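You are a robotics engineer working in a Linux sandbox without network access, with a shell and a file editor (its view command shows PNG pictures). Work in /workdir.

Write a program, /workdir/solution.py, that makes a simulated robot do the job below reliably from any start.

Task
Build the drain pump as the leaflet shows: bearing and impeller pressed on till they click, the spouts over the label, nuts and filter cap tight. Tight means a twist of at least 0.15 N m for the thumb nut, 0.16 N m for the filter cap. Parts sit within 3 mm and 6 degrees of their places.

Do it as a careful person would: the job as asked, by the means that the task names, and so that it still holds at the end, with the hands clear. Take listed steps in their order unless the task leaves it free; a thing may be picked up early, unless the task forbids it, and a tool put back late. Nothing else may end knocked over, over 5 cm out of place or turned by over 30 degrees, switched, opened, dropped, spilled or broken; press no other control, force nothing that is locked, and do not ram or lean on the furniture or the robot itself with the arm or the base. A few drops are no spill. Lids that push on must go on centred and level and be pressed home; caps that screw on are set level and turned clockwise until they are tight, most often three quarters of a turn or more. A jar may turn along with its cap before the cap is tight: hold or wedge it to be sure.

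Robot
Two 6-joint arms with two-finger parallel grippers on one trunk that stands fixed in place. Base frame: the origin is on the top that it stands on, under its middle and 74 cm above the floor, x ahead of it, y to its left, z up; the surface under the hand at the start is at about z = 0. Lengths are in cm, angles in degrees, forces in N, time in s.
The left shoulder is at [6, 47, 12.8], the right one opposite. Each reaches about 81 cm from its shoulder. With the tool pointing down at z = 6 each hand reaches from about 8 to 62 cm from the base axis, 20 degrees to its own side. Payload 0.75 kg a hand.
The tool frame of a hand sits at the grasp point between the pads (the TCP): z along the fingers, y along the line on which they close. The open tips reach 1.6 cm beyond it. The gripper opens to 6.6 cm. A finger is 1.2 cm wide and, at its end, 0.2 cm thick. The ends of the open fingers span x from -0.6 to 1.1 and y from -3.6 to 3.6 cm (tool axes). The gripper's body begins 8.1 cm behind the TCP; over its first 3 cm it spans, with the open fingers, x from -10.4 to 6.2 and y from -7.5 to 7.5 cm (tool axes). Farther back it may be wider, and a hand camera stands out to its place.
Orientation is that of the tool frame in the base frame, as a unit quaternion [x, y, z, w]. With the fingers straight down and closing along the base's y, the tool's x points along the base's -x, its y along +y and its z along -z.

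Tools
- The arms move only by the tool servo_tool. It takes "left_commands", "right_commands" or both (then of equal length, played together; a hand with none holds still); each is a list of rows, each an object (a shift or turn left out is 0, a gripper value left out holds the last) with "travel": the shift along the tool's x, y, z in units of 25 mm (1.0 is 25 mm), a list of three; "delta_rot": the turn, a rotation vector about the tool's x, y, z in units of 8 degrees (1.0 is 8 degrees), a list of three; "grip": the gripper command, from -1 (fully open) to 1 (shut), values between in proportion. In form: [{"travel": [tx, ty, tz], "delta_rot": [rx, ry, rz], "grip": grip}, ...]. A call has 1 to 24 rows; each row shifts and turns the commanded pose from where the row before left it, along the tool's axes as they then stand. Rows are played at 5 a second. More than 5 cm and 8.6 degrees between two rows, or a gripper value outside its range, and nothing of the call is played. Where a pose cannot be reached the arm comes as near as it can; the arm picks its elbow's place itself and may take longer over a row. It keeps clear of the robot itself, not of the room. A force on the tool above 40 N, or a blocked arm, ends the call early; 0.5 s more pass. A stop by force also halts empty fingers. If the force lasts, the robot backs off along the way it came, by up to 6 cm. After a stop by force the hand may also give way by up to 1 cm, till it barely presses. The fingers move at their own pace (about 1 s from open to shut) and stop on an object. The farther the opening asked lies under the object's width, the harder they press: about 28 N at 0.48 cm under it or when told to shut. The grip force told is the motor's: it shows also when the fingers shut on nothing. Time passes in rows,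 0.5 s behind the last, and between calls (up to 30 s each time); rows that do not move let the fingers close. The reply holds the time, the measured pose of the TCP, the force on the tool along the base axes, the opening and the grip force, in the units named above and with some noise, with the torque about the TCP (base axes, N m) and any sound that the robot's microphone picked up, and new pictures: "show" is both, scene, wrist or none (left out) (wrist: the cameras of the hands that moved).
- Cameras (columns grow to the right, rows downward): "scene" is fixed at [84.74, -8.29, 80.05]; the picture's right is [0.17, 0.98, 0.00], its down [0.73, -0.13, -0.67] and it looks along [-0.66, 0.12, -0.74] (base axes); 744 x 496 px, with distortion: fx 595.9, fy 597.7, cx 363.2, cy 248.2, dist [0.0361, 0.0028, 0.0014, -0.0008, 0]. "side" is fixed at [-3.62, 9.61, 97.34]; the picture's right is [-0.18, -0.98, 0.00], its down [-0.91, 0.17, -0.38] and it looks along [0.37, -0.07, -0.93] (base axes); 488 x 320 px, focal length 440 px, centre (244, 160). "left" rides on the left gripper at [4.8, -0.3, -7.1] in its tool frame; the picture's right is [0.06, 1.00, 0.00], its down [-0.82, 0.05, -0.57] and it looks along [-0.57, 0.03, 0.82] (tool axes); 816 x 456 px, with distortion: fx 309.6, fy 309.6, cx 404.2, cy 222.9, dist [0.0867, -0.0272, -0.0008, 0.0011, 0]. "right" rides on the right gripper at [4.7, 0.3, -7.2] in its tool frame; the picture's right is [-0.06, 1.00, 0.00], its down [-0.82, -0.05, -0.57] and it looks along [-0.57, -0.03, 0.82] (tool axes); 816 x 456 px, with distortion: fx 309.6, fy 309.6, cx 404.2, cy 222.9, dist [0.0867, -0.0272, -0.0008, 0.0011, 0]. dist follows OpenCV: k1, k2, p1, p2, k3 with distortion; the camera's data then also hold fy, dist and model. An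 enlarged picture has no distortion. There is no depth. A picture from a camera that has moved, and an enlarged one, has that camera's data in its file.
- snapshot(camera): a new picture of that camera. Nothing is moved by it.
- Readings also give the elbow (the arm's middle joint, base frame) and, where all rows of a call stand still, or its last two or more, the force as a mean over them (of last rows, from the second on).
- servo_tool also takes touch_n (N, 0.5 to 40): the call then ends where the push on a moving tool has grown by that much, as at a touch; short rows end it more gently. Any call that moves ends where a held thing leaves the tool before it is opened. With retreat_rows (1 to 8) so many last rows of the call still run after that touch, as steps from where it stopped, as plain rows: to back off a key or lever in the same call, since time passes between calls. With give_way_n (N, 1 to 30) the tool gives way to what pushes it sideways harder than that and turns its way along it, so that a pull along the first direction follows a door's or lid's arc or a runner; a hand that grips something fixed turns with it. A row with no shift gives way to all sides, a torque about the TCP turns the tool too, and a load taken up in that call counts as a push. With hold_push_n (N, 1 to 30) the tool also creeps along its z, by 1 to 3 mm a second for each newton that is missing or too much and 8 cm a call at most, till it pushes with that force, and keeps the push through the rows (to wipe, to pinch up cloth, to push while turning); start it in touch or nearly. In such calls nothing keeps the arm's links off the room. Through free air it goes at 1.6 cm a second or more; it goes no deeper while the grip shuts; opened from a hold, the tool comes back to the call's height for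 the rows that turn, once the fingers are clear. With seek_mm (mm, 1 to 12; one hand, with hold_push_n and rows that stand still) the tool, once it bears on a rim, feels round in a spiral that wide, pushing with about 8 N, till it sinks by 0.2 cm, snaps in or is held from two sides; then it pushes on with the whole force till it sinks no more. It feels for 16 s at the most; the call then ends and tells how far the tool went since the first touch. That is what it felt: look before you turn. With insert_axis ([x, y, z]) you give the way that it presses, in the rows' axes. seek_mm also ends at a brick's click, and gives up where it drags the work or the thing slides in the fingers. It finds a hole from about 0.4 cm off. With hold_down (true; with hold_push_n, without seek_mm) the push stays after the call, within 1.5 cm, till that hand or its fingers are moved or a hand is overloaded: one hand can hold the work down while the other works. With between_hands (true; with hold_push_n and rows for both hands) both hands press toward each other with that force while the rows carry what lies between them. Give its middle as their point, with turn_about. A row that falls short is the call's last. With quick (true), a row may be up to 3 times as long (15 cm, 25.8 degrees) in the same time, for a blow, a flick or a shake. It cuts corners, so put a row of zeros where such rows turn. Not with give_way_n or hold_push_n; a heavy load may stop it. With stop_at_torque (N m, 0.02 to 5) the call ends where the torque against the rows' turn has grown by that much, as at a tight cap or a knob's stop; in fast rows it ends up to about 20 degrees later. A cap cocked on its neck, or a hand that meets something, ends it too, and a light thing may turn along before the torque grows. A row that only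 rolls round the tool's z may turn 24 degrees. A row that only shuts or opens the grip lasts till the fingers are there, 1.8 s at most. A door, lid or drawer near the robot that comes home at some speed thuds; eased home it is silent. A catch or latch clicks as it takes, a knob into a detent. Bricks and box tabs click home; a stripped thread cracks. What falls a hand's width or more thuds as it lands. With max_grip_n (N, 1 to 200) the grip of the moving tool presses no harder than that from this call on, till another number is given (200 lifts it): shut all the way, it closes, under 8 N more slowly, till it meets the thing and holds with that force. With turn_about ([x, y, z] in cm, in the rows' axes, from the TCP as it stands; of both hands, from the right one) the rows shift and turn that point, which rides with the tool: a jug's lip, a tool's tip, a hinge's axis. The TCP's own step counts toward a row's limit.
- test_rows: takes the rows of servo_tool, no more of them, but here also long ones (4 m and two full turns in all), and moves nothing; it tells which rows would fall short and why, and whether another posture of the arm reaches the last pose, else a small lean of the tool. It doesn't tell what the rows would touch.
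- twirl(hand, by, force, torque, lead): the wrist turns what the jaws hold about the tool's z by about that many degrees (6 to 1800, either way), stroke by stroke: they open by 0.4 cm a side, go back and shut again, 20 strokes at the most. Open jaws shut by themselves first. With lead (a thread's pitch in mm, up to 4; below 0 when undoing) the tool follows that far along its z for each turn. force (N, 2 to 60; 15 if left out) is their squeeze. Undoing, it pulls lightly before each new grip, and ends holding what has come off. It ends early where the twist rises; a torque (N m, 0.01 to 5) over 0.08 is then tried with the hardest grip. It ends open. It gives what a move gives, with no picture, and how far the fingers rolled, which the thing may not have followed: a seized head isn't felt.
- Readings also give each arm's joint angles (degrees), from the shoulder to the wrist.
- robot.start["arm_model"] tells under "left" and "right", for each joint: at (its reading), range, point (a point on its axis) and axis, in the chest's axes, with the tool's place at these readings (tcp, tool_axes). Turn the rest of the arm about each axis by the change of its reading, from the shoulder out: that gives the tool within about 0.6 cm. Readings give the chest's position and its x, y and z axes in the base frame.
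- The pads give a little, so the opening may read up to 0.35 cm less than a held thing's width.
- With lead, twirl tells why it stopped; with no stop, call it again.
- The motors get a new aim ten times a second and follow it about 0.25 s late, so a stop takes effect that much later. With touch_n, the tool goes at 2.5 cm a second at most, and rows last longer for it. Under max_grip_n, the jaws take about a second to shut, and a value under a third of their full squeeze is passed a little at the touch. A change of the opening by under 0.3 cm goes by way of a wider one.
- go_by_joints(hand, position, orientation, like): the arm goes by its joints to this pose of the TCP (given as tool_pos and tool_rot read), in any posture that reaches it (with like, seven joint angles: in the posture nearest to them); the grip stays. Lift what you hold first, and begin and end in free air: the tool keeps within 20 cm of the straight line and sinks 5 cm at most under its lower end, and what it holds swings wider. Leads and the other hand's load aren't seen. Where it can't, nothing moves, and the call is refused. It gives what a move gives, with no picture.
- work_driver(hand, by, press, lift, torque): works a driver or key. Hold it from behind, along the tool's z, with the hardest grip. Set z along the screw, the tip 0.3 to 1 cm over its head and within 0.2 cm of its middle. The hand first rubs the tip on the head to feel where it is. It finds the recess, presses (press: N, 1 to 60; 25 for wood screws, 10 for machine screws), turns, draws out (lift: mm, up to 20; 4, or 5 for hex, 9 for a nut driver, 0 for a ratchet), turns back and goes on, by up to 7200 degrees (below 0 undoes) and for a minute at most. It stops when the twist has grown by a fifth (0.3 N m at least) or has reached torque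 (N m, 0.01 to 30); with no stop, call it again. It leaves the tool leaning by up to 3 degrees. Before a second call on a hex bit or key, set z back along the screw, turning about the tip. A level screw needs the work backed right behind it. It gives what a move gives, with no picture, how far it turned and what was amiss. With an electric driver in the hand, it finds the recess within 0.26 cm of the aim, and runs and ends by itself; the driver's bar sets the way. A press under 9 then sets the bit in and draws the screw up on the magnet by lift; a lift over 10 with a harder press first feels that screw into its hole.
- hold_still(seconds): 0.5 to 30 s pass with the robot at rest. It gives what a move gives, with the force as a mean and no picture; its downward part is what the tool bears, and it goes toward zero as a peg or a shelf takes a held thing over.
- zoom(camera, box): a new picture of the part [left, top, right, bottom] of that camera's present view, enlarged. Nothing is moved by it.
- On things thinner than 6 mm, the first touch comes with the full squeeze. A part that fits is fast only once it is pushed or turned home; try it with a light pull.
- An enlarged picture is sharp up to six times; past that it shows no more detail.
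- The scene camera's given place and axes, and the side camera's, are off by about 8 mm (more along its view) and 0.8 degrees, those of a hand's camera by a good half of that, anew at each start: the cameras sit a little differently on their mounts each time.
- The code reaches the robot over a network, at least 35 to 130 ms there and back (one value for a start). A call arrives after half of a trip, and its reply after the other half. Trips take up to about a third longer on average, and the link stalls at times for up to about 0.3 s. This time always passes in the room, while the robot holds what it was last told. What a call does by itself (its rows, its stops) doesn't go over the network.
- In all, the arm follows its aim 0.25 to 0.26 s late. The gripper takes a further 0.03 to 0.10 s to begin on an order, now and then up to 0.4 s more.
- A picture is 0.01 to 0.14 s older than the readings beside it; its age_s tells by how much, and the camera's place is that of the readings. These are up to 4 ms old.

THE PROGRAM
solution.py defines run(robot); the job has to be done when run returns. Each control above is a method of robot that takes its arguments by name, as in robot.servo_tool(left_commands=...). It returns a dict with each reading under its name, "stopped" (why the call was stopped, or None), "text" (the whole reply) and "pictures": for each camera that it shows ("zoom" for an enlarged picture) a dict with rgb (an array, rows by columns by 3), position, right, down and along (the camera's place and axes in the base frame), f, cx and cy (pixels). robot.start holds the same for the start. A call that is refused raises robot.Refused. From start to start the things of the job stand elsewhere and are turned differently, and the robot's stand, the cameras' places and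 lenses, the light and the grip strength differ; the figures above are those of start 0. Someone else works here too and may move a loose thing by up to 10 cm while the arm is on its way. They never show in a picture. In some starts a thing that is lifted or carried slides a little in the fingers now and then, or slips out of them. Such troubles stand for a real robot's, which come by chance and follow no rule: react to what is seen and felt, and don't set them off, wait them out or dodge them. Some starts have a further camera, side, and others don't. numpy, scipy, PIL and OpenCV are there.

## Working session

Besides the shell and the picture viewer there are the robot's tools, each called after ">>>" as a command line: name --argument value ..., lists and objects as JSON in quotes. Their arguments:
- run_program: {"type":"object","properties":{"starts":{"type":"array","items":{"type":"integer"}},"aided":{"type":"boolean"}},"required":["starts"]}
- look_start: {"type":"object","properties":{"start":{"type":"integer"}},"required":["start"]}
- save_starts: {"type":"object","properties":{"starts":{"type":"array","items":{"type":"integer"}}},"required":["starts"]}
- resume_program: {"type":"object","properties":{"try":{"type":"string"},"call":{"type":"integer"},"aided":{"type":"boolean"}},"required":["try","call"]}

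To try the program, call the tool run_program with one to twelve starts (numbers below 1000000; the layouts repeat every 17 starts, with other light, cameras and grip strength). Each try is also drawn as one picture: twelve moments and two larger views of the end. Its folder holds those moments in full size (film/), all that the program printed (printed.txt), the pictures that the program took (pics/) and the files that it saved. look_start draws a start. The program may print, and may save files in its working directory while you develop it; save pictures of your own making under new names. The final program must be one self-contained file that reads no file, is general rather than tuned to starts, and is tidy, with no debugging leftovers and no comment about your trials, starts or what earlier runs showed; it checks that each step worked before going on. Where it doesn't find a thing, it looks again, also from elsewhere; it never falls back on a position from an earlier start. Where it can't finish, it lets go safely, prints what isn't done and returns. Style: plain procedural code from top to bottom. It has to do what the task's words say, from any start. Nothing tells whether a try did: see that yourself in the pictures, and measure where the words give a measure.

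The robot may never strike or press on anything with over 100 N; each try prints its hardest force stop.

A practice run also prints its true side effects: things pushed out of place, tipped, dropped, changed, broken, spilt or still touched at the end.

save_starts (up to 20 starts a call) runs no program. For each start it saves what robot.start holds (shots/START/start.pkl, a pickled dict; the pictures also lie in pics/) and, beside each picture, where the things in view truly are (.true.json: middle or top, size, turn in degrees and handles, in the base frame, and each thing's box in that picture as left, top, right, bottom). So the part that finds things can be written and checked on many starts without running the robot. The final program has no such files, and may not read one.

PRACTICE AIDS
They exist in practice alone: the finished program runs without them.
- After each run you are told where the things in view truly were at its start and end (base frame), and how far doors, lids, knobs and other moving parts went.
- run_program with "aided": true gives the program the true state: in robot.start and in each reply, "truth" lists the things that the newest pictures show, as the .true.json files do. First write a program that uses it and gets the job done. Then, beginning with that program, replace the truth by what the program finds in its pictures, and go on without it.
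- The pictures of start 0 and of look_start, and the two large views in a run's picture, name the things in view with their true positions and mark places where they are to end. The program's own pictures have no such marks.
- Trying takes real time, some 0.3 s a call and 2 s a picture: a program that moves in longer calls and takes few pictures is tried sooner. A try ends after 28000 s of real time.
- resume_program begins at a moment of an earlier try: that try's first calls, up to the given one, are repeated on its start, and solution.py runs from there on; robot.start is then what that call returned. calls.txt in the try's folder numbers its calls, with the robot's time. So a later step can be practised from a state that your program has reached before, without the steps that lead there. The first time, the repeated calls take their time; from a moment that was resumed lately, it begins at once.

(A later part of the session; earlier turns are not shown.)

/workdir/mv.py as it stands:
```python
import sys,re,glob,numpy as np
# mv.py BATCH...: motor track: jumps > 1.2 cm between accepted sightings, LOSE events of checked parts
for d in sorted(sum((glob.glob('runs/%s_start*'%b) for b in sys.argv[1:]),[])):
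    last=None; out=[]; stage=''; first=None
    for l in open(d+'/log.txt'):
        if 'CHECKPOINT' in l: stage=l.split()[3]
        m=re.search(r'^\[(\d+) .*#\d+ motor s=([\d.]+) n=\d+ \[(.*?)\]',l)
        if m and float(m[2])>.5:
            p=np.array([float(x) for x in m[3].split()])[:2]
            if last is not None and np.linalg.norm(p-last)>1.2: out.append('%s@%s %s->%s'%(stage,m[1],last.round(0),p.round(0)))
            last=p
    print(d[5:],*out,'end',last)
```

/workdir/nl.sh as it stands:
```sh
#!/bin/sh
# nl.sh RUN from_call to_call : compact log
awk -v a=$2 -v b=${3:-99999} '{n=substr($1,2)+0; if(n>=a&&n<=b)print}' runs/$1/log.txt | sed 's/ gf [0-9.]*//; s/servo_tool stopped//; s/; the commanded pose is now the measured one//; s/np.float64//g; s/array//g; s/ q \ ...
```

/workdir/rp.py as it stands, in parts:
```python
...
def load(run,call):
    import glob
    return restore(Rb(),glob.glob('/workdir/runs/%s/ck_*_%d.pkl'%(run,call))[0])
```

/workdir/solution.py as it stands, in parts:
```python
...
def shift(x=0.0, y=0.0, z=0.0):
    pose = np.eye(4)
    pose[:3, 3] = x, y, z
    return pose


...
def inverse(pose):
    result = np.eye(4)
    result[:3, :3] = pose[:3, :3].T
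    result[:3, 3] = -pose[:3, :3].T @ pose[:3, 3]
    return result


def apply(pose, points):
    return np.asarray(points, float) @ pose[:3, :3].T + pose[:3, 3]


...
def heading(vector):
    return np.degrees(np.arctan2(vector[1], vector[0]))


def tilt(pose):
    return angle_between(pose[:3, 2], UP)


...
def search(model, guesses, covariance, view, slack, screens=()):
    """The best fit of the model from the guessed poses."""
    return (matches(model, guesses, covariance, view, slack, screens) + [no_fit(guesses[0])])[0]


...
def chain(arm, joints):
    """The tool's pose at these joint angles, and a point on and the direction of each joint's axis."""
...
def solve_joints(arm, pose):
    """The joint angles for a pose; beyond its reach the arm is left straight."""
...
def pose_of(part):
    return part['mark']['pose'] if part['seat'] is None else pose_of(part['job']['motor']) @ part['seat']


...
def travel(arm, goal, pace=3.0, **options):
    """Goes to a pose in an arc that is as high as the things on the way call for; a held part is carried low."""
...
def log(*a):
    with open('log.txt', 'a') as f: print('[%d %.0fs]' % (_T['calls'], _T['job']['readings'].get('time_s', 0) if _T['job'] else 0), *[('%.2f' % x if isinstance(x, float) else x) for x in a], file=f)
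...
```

View /workdir/pics/m.png

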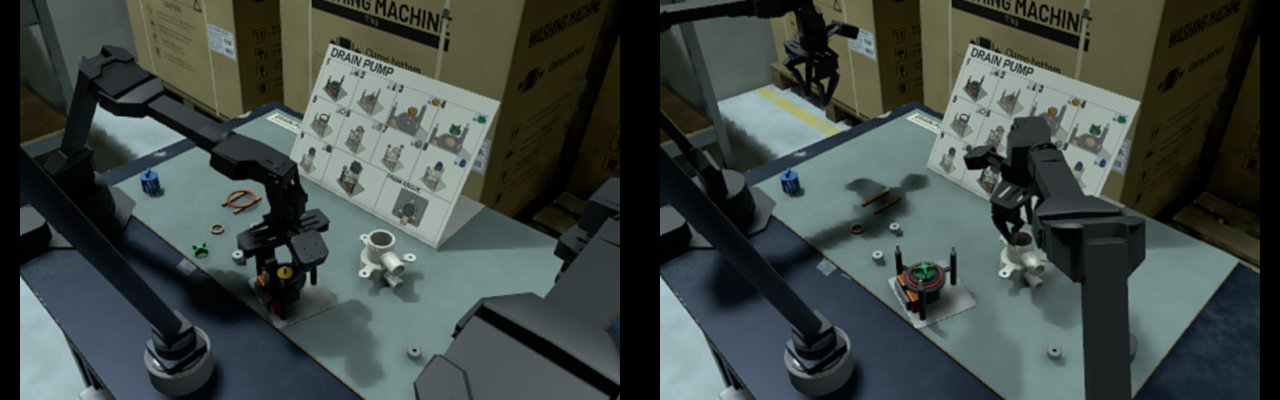

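```bash
cd /workdir && cat > /tmp/q1.py <<'EOF'
import pickle,numpy as np
S={}; exec(compile(open('/workdir/solution.py').read(),'s','exec'),S); globals().update({k:v for k,v in S.items() if not k.startswith('__')})
job,_,_=pickle.load(open('runs/025_start55/ck_housing_217.pkl','rb'))
import re
L=[l for l in open('runs/025_start55/log.txt') if l.startswith('[223 ')][0]
q=np.array([float(x) for x in re.search(r'q \[(.*)\]',L)[1].split()]); print(q)
arm=job['arms'][1]; part=job['parts'][1]; motor=job['motor']
tool=chain(arm,q)[0]; arm['held']=part; arm['hold']=inverse(tool)@pose_of(part)
tool=shift(z=2.4)@tool
rp=chain(arm,solve_joints(arm,tool)-arm['errors'][:6])[0]
job['readings'].update(right_tool_pos=rp[:3,3],right_tool_rot=Rotation.from_matrix(rp[:3,:3]).as_quat(),right_finger_gap=4.88)
M=apply(pose_of(motor),motor['model']['points']); T=KDTree(M)
def drv(arm,path,**o):
    for j in path:
        h=chain(arm,j)[0]@arm['hold']; print(h[:3,3],'%.0f %.0f'%(heading(h[:3,0]),tilt(h)),'%.1f'%T.query(apply(h,part['model']['points']))[0].min(),j.round(0))
S['drive']=drv
travel(arm,pose_of(motor)@shift(z=8.2)@inverse(arm['hold']))
EOF
python /tmp/q1.py
```

```text
[ 52.9  34.7  66.4  -0.1  78.7 -50.4]
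[37.05 -6.27  6.08] -17 0 5.0 [ 53.  33.  59.  -0.  88. -50.]
[37.05 -6.27  8.86] -17 0 5.5 [ 53.  33.  53.  -0.  93. -50.]
[37.05 -6.27 10.8 ] -17 0 5.9 [ 53.  34.  49.  -0.  97. -50.]
[37.05 -6.27 11.64] -17 0 6.0 [ 53.  34.  47.  -0.  99. -50.]
[36.12 -5.88 11.64] -23 0 5.1 [ 54.  34.  48.  -0.  98. -43.]
[35.19 -5.48 11.64] -29 0 4.1 [ 55.  33.  49.  -0.  98. -36.]
[34.26 -5.08 11.64] -35 0 3.2 [ 56.  32.  50.  -0.  98. -30.]
[33.33 -4.68 11.64] -41 0 2.4 [ 57.  32.  51.  -0.  97. -23.]
[32.41 -4.28 11.64] -47 0 1.7 [ 58.  31.  51.  -0.  97. -16.]
[31.48 -3.87 11.64] -52 0 1.5 [59. 31. 52. -0. 97. -9.]
[30.56 -3.47 11.64] -58 0 1.7 [60. 31. 52. -0. 97. -2.]
[29.65 -3.05 11.64] -64 0 2.2 [62. 31. 53. -0. 97.  5.]
[28.73 -2.64 11.64] -70 0 2.8 [63. 30. 53. -0. 96. 13.]
[27.82 -2.23 11.64] -76 0 2.7 [64. 30. 53. -0. 96. 20.]
[26.91 -1.81 11.64] -82 0 2.1 [65. 30. 54. -0. 96. 27.]
[26.01 -1.39 11.64] -88 0 1.6 [66. 30. 54. -0. 96. 34.]
[25.11 -0.98 11.64] -94 0 1.5 [67. 30. 54. -0. 96. 41.]
[24.21 -0.56 11.64] -100 0 1.8 [68. 30. 54. -0. 96. 48.]
[23.59 -0.27 11.64] -104 0 2.2 [69. 30. 53. -0. 96. 53.]
[23.32 -0.14 11.64] -106 0 2.4 [69. 30. 53. -0. 97. 55.]
[23.32 -0.14  9.86] -106 0 1.9 [69. 30. 57. -0. 93. 55.]
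[23.32 -0.14  9.1 ] -106 0 1.6 [69. 30. 59. -0. 91. 55.]
```

```bash
cd /workdir && ls runs/025_start55/pics | wc -l; ls runs/025_start55/pics | sed -n '230,290p' | tr '\n' ' '; sed -n '240,256p' runs/025_start55/calls.txt | tr '\n' ';'; cat rc.py | head -40
```

```text
596
279_zoom.png 280_zoom.json 280_zoom.png 281_zoom.json 281_zoom.png 282_zoom.json 282_zoom.png 283_zoom.json 283_zoom.png 284_zoom.json 284_zoom.png 285_zoom.json 285_zoom.png 286_zoom.json 286_zoom.png 287_zoom.json 287_zoom.png 288_zoom.json 288_zoom.png 291_zoom.json 291_zoom.png 292_zoom.json 292_zoom.png 295_zoom.json 295_zoom.png 299_zoom.json 299_zoom.png 300_zoom.json 300_zoom.png 301_zoom.json 301_zoom.png 304_zoom.json 304_zoom.png 308_zoom.json 308_zoom.png 310_zoom.json 310_zoom.png 311_zoom.json 311_zoom.png 312_zoom.json 312_zoom.png 315_zoom.json 315_zoom.png 318_zoom.json 318_zoom.png 319_zoom.json 319_zoom.png 321_zoom.json 321_zoom.png 324_zoom.json 324_zoom.png 325_zoom.json 325_zoom.png 326_zoom.json 326_zoom.png 330_zoom.json 330_zoom.png 332_zoom.json 332_zoom.png 335_zoom.json 335_zoom.png 240 333.7 s zoom;241 333.9 s zoom;242 334.1 s zoom;243 341.7 s zoom;244 341.9 s zoom;245 342.1 s zoom;246 342.2 s zoom;247 342.4 s zoom;248 342.7 s zoom;249 342.9 s zoom;250 343.1 s zoom;251 343.2 s zoom;252 343.5 s zoom;253 373.6 s servo_tool;254 373.9 s zoom;255 374.1 s zoom;256 383.4 s servo_tool;# rc.py RUN KIND n...: recognise on traced cells
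import sys
exec(open('/workdir/solution.py').read())
from tv import traces
from PIL import Image, ImageDraw
src=open('/workdir/dev.py').read(); exec(src[src.index('def overlay'):src.index('def traces')]); exec(src[src.index('def view_of'):])
def colour_of(kind,pose,view):
    eye, pixels = view['pose'][:3, 3], project(view, apply(pose, MODELS[kind]['points']))
    grid = np.stack(np.meshgrid(*np.linspace(pixels.min(axis=0), pixels.max(axis=0), 24).T), axis=2)
    far = apply(view['pose'], 200 * np.dstack([(grid - view['centre']) / view['f'], np.ones((24, 24))]).reshape(-1, 3))
    inside = hides(MODELS[kind], apply(inverse(pose), eye), apply(inverse(pose), far)) & in_view(view, far)
    c=np.median(sample(view['image'], grid).reshape(-1, 3)[inside], axis=0); l=np.log(c+4); return c,l[[0,2]]-l[1]
if __name__=='__main__':
  T=traces('runs/'+sys.argv[1]); kind=sys.argv[2]; ims=[]
  for n in sys.argv[3:]:
    t=T[int(n)]; v=view_of(t); c=[float(x) for x in t['name'].split()[1:]]; place=board_place(*c[:2]) if c[2]<2 else np.array(c)+(0,0,.5)
    fits=[]
    for tipped in (False,True):
        fits+=matches(MODELS[kind],stances(kind,place,tipped),spread(5,.5,10,10) if tipped else spread(5,.3,2,5),v,6.5,(),4+4*tipped,lambda p:has_colour(kind,p,v))
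    fits.sort(key=lambda f:-f['score'])
    for f in fits[:3]: print(n,'%.2f'%f['score'],f['count'],f['pose'][:3,3],'%.0f'%tilt(f['pose']),has_colour(kind,f['pose'],v),*colour_of(kind,f['pose'],v))
    ims.append(overlay(v,[(MODELS[kind],f['pose']) for f in fits[:1]],t['text']))
  sheet(ims,'pics/m.png',2,.8)
```

```bash
cd /workdir && ls runs/025_start55/pics | grep png | tr '\n' ' ' | cut -c1-3000 | sed 's/_zoom.png//g'; echo; cat runs/025_start55/pics/279_zoom.json; sed -n '/def overlay/,/def traces/p' dev.py
```

```text
000_left.png 000_right.png 000_scene.png 000_side.png 003 006 010 012 013 014 015 016 017 018 019 020 021 022 025 026 027 028 029 030 034 035 039 040 041 042 044 045 046 048 049 051 052 053 057 058 060 061 062 063 066 067 068 072 073 077 083 086 092 093 094 095 096 097 100 106 109 115 116 117 118 120 128 129 130 142 143 144 147 154 155 156 165 166 167 181 182 183 193 194 195 197 204 205 206 219 220 221 223 233 234 235 248 249 250 253 260 261 262 263 264 268 269 270 271 272 273 276 277 278 279 280 281 282 283 284 285 286 287 288 291 292 295 299 300 301 304 308 310 311 312 315 318 319 321 324 325 326 330 332 335 336 338 341 343 345 347 348 351 353 355 356 357 358 359 360 361 362 365 366 367 368 369 370 371 372 373 374 375 376 377 381 384 385 387 388 390 391 392 395 396 399 401 403 407 408 409 411 413 414 416 417 419 420 424 426 428 430 432 435 437 438 441 443 444 448 449 450 451 452 454 455 456 457 459 460 461 462 463 464 465 466 467 468 469 470 471_zoom

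{"position": [-21.94, -53.53, 73.98], "right": [0.7259, -0.6878, 0.0], "down": [-0.4187, -0.4419, -0.7933], "along": [0.5457, 0.5759, -0.6088], "f": 1877.1, "cx": 253.2, "cy": 105.6, "age_s": 0.111}def overlay(view,items,text='',gamma=0.65,screens=()):
    im=np.ascontiguousarray((255*(np.clip(view['image'],0,255)/255)**gamma).astype('uint8'))
    for k,(m,p) in enumerate(items):
        pts,tg=visible_edges(m,p,view,[*view['screens'],*screens,*[it for j,it in enumerate(items) if j!=k and it[0] is not m]])
        for x,y in project(view,apply(p,pts)): cv2.circle(im,(int(round(x*8)),int(round(y*8))),7,[(255,0,255),(0,255,255),(255,255,0),(255,80,0)][k%4],-1,cv2.LINE_AA,3)
    im=Image.fromarray(im)
    ImageDraw.Draw(im).text((3,3),text,fill=(255,255,0),font_size=16)
    return im
def sheet(ims,out,cols=2,sc=1):
    ims=[i.resize((int(i.width*sc),int(i.height*sc)),Image.LANCZOS) for i in ims]
    w=max(i.width for i in ims);h=max(i.height for i in ims)
    M=Image.new('RGB',(w*cols,h*((len(ims)+cols-1)//cols)))
    for k,i in enumerate(ims): M.paste(i,(w*(k%cols),h*(k//cols)))
    M.save(out)
def traces(d):
```

```bash
cd /workdir && sed -i 's/motor s=(\[\\d.\]+) n=/motor s=([\\d.]+) (?:p=[\\d.]+ )?n=/' mv.py && python mv.py 025; for d in runs/025_start*; do echo "== $d"; grep "CHECKPOINT\|LOSE\|RELOCATE\|MISSED\|FASTENED.*False\|anew" $d/log.txt | sed 's/ real.*//; s/CHECKPOINT/>/; s/ lean.*//; s/  */ /g; s/ [0-9]*s\]/]/; s/(array.*//' | cut -c1-70 | tr '\n' ' ' | cut -c1-1500; echo; done
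```

```text
025_start51 motor@112 [28.  6.]->[23. -0.] end [23.08 -0.12]
025_start52 motor@135 [39.  8.]->[25. -0.] end [24.69 -0.05]
025_start53 motor@147 [17. -0.]->[23. -0.] end [23.03  0.13]
025_start54 motor@112 [38. -4.]->[37. -6.] motor@127 [37. -6.]->[23. -0.] end [23.21  0.04]
025_start55 motor@85 [38. 15.]->[41. 15.] motor@98 [41. 15.]->[23. -0.] end [23.32 -0.14]
025_start56 motor@113 [38.  3.]->[23. -2.] end [23.48 -1.39]
025_start57 motor@150 [39.  2.]->[23. -0.] end [23.24 -0.55]
025_start58 motor@57 [23. -3.]->[24. -2.] motor@71 [24. -2.]->[23.  0.] end [22.79  0.3 ]
025_start59 motor@130 [22. -9.]->[23.  0.] end [22.9   0.12]
025_start60 motor@112 [ 15. -24.]->[23.  0.] motor@123 [23.  0.]->[22.  1.] motor@136 [22.  1.]->[23. -0.] end [23.07  0.19]
025_start61 motor@79 [ 16. -23.]->[ 18. -24.] motor@92 [ 18. -24.]->[25.  0.] end [24.23  0.1 ]
025_start62 motor@58 [29.  4.]->[30.  5.] motor@72 [30.  5.]->[25. -0.] end [24.67 -0.69]
== runs/025_start51
[76] > motor [76] RELOCATE cap right 0.50 [96] RELOCATE motor left 0.51 [114] > rotor [136] > bearing [156] > impeller [175] > ring [197] RELOCATE ring right 1.62 [243] > housing [267] > nut [358] > nut [453] > nut [546] > filter [569] > cap 

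== runs/025_start52
[85] > motor [85] RELOCATE nut right 0.52 [89] LOSE nut [18.15 3.75 0.9 ] [101] RELOCATE nut left 0.50 [119] RELOCATE motor left 0.51 [138] > rotor [158] > bearing [197] > impeller [217] > ring [239] > housing [260] > nut [346] > nut [435] > nut [524] > filter [543] > cap 

== runs/025_start53
[58] LOSE nut [ 43.29 -22.99 0.82] [64] LOSE nut [ 34.86 -17.98 0.75] [74] LOSE nut [ 34.81 -19.69 0.18] [92] LOSE nut [ 35.08 -17.74 0.3 ] [97] LOSE nut [35.14 -9.49 1.67] [106] LOSE nut [ 43.69 -21.86 1.34] [120] LOSE nut [ 32.72 -26.49 0.52] [130] > motor [130] RELOCATE motor left 0.53 [148] > rotor [169] > bearing [215] > impeller [235] > ring [258] > housing [281] > nut [375] > nut [459] > nut [547] > filter [567] > cap [603] FASTENED cap False  

== runs/025_start54
[60] LOSE nut [ 32.72 -20.84 2.7 ] [71] LOSE nut [ 33.87 -21.68 0.98] [92] > motor [92] RELOCATE filter right 0.54 [110] RELOCATE motor right 0.51 [130] > rotor [153] > bearing [175] > impeller [195] > ring [217] > housing [242] > nut [327] > nut [408] > nut [495] > filter [520] RELOCATE filter right 1.12 [556] > cap 

== runs/025_start55
[63] > motor [63] RELOCATE nut left 0.50 [83] RELOCATE motor left 0.53 [100] > rotor [123] > bearing [168] > impeller [191] > ring [217] > housing [230] LOSE motor [23.32 -0.14 0.9 ] [336] LOSE motor [ 29.9 -23.68 1.32] [386] LOSE filter [18 -8] [386] LOSE cap [18 -8] [386] LOSE collar [18 -8] [386] LOSE nut [18 -8] [386] LOSE nut [18 -8] [386] LOSE nut [18 -8] [391] LOSE cap [ 29.07 -20.25 5.16] [401] #198 anew nut s=0.78 p=0.79 n=301 [22.52 12.97 0.88] tilt 0.3 [411] LOSE nut [10.47 16.93 1.91] [424] LOSE motor [ 28.63 -22.58 1.17] [430] LOSE cap [ 30.93 -21.11 3.35] [438] LOSE nut [22.52 12.97 0.9 ] [445] LOSE nut [22.54 13.02 0.9 ] [452] LOSE motor [ 31.35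 -21.32 0.94] [459] LOSE nut [ 29.07 -12.41 4.08] [476] #243 anew cap s=0.47 p=0.49 n=223 [52.18 26.95 3.53] tilt 91.7 [480] LOSE cap [52.33 27.29 3.27] [493] LOSE motor [ 36.55 -18.72 0.97] [511] LOSE nut [32.98 27.03 -0.83] 

== runs/025_start56
[70] #055 anew bearing s=0.61 p=0.62 n=301 [14.6 4.48 0.78] tilt 48.9 [78] > motor [78] RELOCATE housing right 0.63 [97] RELOCATE motor left 0.53 [118] > rotor [141] > bearing [141] RELOCATE bearing right 2.86 [180] > impeller [201] > ring [226] > housing [248] > nut [333] > nut [424] > nut [513] > filter [533] > cap 

== runs/025_start57
[61] LOSE nut [18.27 -9.84 1. ] [67] LOSE nut [15.56 -2.02 0.53] [89] LOSE nut [15.24 -1.78 0.98] [99] LOSE nut [13.28 -3.64 2.56] [113] > motor [113] RELOCATE housing left 0.51 [133] RELOCATE motor left 0.60 [153] > rotor [171] > bearing [191] > impeller [191] RELOCATE impeller left 1.52 [196] MISSED left [15.54 18.75 1.24] axis [-13.43 -2.3 ] gap 2.31 gf 3 [205] RELOCATE impeller left 1.51 [242] > ring [267] > housing [290] > nut [384] > nut [474] > nut [560] > filter [560] RELOCATE filter left 6.82 [602] RELOCATE filter left 1.25 [640] > cap 

== runs/025_start58
[54] > motor [54] RELOCATE motor left 0.50 [75] > rotor [98] > bearing [123] > impeller [142] > ring [162] > housing [183] > nut [286] > nut [372] > nut [456] > filter [474] > cap 

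== runs/025_start59
[58] LOSE nut [ 31.38 -32.21 0.46] [80] LOSE nut [ 19.76 -23.1 1.05] [87] LOSE nut [ 31.67 -32.02 0.82] [95] > motor [95] RELOCATE rotor left 0.50 [114] RELOCATE motor right 0.53 [132] > rotor [154] > bearing [175] > impeller [200] > ring [221] > housing [242] > nut [325] > nut [410] > nut [410] RELOCATE nut right 1.93 [414] RELOCATE nut right 2.14 [525] > filter [548] > cap 

== runs/025_start60
[79] > motor [79] RELOCATE nut right 0.52 [97] RELOCATE motor right 0.78 [120] RELOCATE motor left 0.50 [140] > rotor [160] > bearing [180] > impeller [201] > ring [222] > housing [253] > nut [337] > nut [420] > nut [503] > filter [526] > cap 

== runs/025_start61
[54] > motor [54] RELOCATE nut left 0.51 [76] RELOCATE motor right 0.52 [96] > rotor [117] > bearing [135] > impeller [153] > ring [175] RELOCATE ring right 1.73 [214] > housing [237] > nut [318] > nut [400] > nut [485] > filter [505] > cap 

== runs/025_start62
[56] > motor [56] RELOCATE motor left 0.51 [75] > rotor [93] > bearing [130] > impeller [151] > ring [174] > housing [197] > nut [279] > nut [366] > nut [371] LOSE nut [34.36 -6.4 0.89] [471] > filter [492] RELOCATE filter left 1.08 [531] > cap 
```

```bash
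cd /workdir && W=170 ./nl.sh 025_start51 180 243 | grep -v "rough\|rivals"; echo; W=170 ./nl.sh 025_start61 160 176 | grep -v "rough\|rivals"
```

```text
[180 242s] trimmed [34.2 19.23 2.09] left [34.41 19.01 3.06] axis [-0.57 0.17] gap 6.54 F [-4.6, 6.1, -0.4] T [-0.14, -0.05, -0.05] q6 4.2
[181 244s] down [34.2 19.23 1.61] left [34.24 19.01 1.63] axis [-0.18 0.25] gap 6.54 F [5.9, -6.0, -1.0] T [0.04, 0.12, -0.08] q6 4.4
[182 245s] shut left [34.22 19.03 1.64] axis [-0.04 0.32] gap 6.08 F [3.2, -4.8, -0.5] T [-0.05, -0.12, 0.06] q6 4.4
[185 250s] #082 held ring s=0.83 p=0.83 n=265 [23.02 -0.09 8.34] tilt 0.5 d [-0.04 0.12 0.06 -0.28 0.35 0.01]
[186 250s] #083 motor s=0.68 p=0.72 n=444 [23.08 -0.15 0.94] tilt 0.1 d [ 0. 0.04 0.04 0.04 0. -0.01]
[188 253s] trimmed [23.08 -0.16 6.31] left [23.1 -0.24 6.86] axis [-0.1 0.06] gap 6.08 F [-3.8, 10.7, -1.4] T [-0.12, -0.07, 0.06] q6 
[189 254s] neared 0.40 left [23.17 -0.41 6.71] axis [-0.23 0.46] gap 6.08 F [-2.2, 2.9, 1.3] T [0.15, -0.01, 0.07] q6 
[190 255s] entered -0.40 left [23.11 -0.14 5.92] axis [ 0.31 -1.27] gap 6.08 F [-5.5, 13.2, 3.7] T [-0.4, 0.1, -0.21] q6 
[192 258s] pressed 0.30 left [23.11 -0.19 5.81] axis [ 0.41 -0.77] gap 6.08 F [-1.0, 3.7, 17.6] T [-0.25, 0.16, -0.22] q6 
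[196 262s] #084 motor s=0.72 p=0.73 n=552 [23.08 -0.2 0.93] tilt 0.2 d [ 0. -0.04 0.02 0.14 0.04 0.14]
[197 262s] #085 fitted ring s=0.86 p=0.87 n=229 [23.09 -0.26 5.85] tilt 6.8 d [ 0.01 -0.05 0.36 6.61 1.33 -0. ]
[197 262s] MISFIT ring felt True seen (([-0.04, 0.03, 0.36]), (6.7))
[197 262s] RELOCATE ring right 1.62 lean 0.00 tool tilt 6.79 to 0
[201 272s] #087 ring s=0.74 p=0.75 n=240 [23.13 -0.11 5.88] tilt 6.9 d [ 0.04 0.15 0.02 0.2 -0.37 -0.3 ]
[204 277s] trimmed [23.13 -0.16 6.31] right [23.19 -0.05 6.9 ] axis [ 0.94 -6.82] gap 6.61 F [-2.0, -5.0, -0.4] T [0.02, -0.08, -0.04] q6 -37.4
[205 278s] down [23.13 -0.1 5.83] right [23.03 -0.06 5.88] axis [ 1.08 -6.79] gap 6.61 F [3.2, 8.6, 0.1] T [-0.13, -0.01, -0.05] q6 -37.4
[206 280s] shut right [23.1 -0.07 5.83] axis [ 0.7 -6.91] gap 6.08 F [4.5, 9.9, -0.3] T [-0.06, 0.11, 0.02] q6 -37.5
[208 281s] #088 held ring s=0.77 p=0.78 n=264 [22.99 -0.21 7.91] tilt 5.6 d [-0.02 0.09 0.02 -0.9 -0.38 -0.01]
[210 285s] #089 held ring s=0.84 p=0.83 n=264 [ 37.05 -32.4 3.05] tilt 1.4 d [-0. 0. 0. 0.01 0.08 0.01]
[211 287s] set down right [ 37.52 -32.32 1.03] axis [ 0.08 -0.19] gap 6.08 F [-1.5, -1.4, 10.5] T [-0.32, 0.15, -0.06] q6 -5.2
[214 294s] VISIT right [ 37.53 -32.31 1.15] [ 30.95 -34.59 17.62]
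[216 294s] #091 ring s=0.86 p=0.87 n=277 [ 37.52 -32.33 0.88] tilt 0.1 d [-0. -0.02 -0.02 -0.12 -0.01 -0. ]
[217 294s] #092 cap s=0.61 p=0.61 n=445 [ 27.52 -22.46 0.8 ] tilt 0.1 d [-0.01 0.06 -0.09 -0.06 -0.03 -0.43]
[217 294s] FIT ring right lean 0.00
[219 298s] #093 ring s=0.79 p=0.81 n=269 [ 37.5 -32.33 0.96] tilt 0.1 d [-0.03 0. 0.08 -0.01 -0.05 0.02]
[223 302s] trimmed [ 37.51 -32.33 1.36] right [ 37.76 -32.24 1.94] axis [-0.53 -0.05] gap 6.61 F [-3.2, -1.6, -0.2] T [-0.08, 0.11, -0.03] q6 
[224 304s] down [ 37.51 -32.33 0.88] right [ 37.54 -32.36 1.07] axis [0.01 0.12] gap 6.61 F [6.0, 2.5, -1.6] T [-0.09, 0.08, 0.09] q6 -4.7
[225 305s] shut right [ 37.57 -32.36 1.07] axis [-0.02 -0.24] gap 6.08 F [6.9, 4.2, -0.6] T [-0.06, 0.11, 0.02] q6 -4.8
[228 311s] #094 held ring s=0.79 p=0.81 n=262 [22.99 -0.19 7.94] tilt 1.2 d [ 0.05 0.05 0.09 0.02 -0.36 0. ]
[229 311s] #095 motor s=0.65 p=0.64 n=399 [23.08 -0.13 0.95] tilt 0.1 d [-0.01 0.07 0.04 -0. -0.13 -0.32]
[234 316s] trimmed [23.08 -0.13 6.31] right [22.97 -0. 6.72] axis [-0.08 -0.04] gap 6.08 F [-0.4, -2.1, -0.3] T [-0.09, 0.08, -0.06] q6 25.5
[235 317s] neared 0.30 right [23.04 -0.01 6.61] axis [-0.17 0.17] gap 6.08 F [-2.1, -7.6, 0.9] T [0.01, 0.03, 0.07] q6 25.6
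[236 319s] entered -0.14 right [23.02 -0.06 6.17] axis [0.03 0.62] gap 6.08 F [-1.7, -7.4, 5.7] T [-0.21, -0.04, 0.01] q6 25.6
[237 324s] ! in row 3 (right hand): it sank and bears again, or is held from two sides ['the right tool went since the first touch: [0.07, 0.01, -0.62]']
[237 324s] sought -0.75 right [23.08 -0.05 5.56] axis [0.32 0.49] gap 6.08 F [1.9, 6.9, 4.0] T [-0.1, 0.2, 0.05] q6 25.4
[238 325s] pressed 0.05 right [23.09 -0.05 5.55] axis [0.21 0.45] gap 6.08 F [-2.7, -7.0, 7.1] T [0.26, 0.19, 0.04] q6 25.3
[242 329s] #096 motor s=0.67 p=0.67 n=557 [23.08 -0.1 0.93] tilt 0.0 d [-0. 0.03 0.02 0.01 -0.01 0.02]
[243 329s] #097 fitted ring s=0.70 p=0.67 n=157 [23.05 -0.05 5.48] tilt 1.7 d [-0.03 0.04 -0.02 1.65 -0.47 0.01]
[243 329s] MISFIT ring felt True seen (([ 0.05, -0. , -0.02]), (1.7))
[243 329s] CHECKPOINT housing real 591 cpu 64
[243 329s] FIT housing right lean 0.00

[162 194s] #081 held ring s=0.78 p=0.78 n=263 [24.13 0.16 8.33] tilt 0.5 d [-0.07 0.05 -0.03 -0.5 0.27 -0. ]
[163 194s] #082 motor s=0.62 p=0.65 n=428 [24.24 0.24 0.91] tilt 0.2 d [0.01 0.06 0. 0.18 0.02 0.07]
[165 196s] trimmed [24.24 0.22 6.3 ] left [24.27 0.2 6.86] axis [0.27 0.01] gap 6.09 F [-3.4, 8.8, -0.9] T [0.1, -0.02, 0.04] q6 23.5
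[166 198s] neared 0.20 left [24.24 0.18 6.5 ] axis [ 0.34 -0.14] gap 6.09 F [-4.1, 10.2, -0.9] T [-0.09, -0.07, 0.06] q6 23.6
[167 199s] entered -0.23 left [24.28 0.16 6.07] axis [ 0.32 -0.51] gap 6.09 F [-2.0, 7.9, 4.5] T [0.11, 0.01, 0.02] q6 23.7
[168 200s] again -0.46 left [24.31 0.15 5.85] axis [ 0.44 -1.16] gap 6.09 F [-4.2, 11.6, 6.7] T [0.02, -0.07, -0.03] q6 23.6
[170 202s] pressed 0.33 left [24.31 0.16 5.83] axis [ 0.22 -1.08] gap 6.09 F [-2.8, 8.6, 19.7] T [0.22, -0.08, 0.07] q6 23.7
[174 207s] #083 motor s=0.62 p=0.63 n=574 [24.28 0.22 0.92] tilt 0.1 d [ 0.03 -0.01 0.02 0.09 -0.05 0.01]
[175 207s] #084 fitted ring s=0.60 p=0.61 n=243 [24.34 0.13 5.98] tilt 3.7 d [ 0.06 -0.08 0.49 0. 3.71 0.01]
[175 207s] MISFIT ring felt True seen (([0.09, 0.04, 0.49]), (3.7))
[175 207s] RELOCATE ring right 1.73 lean 0.00 tool tilt 3.70 to 0
```

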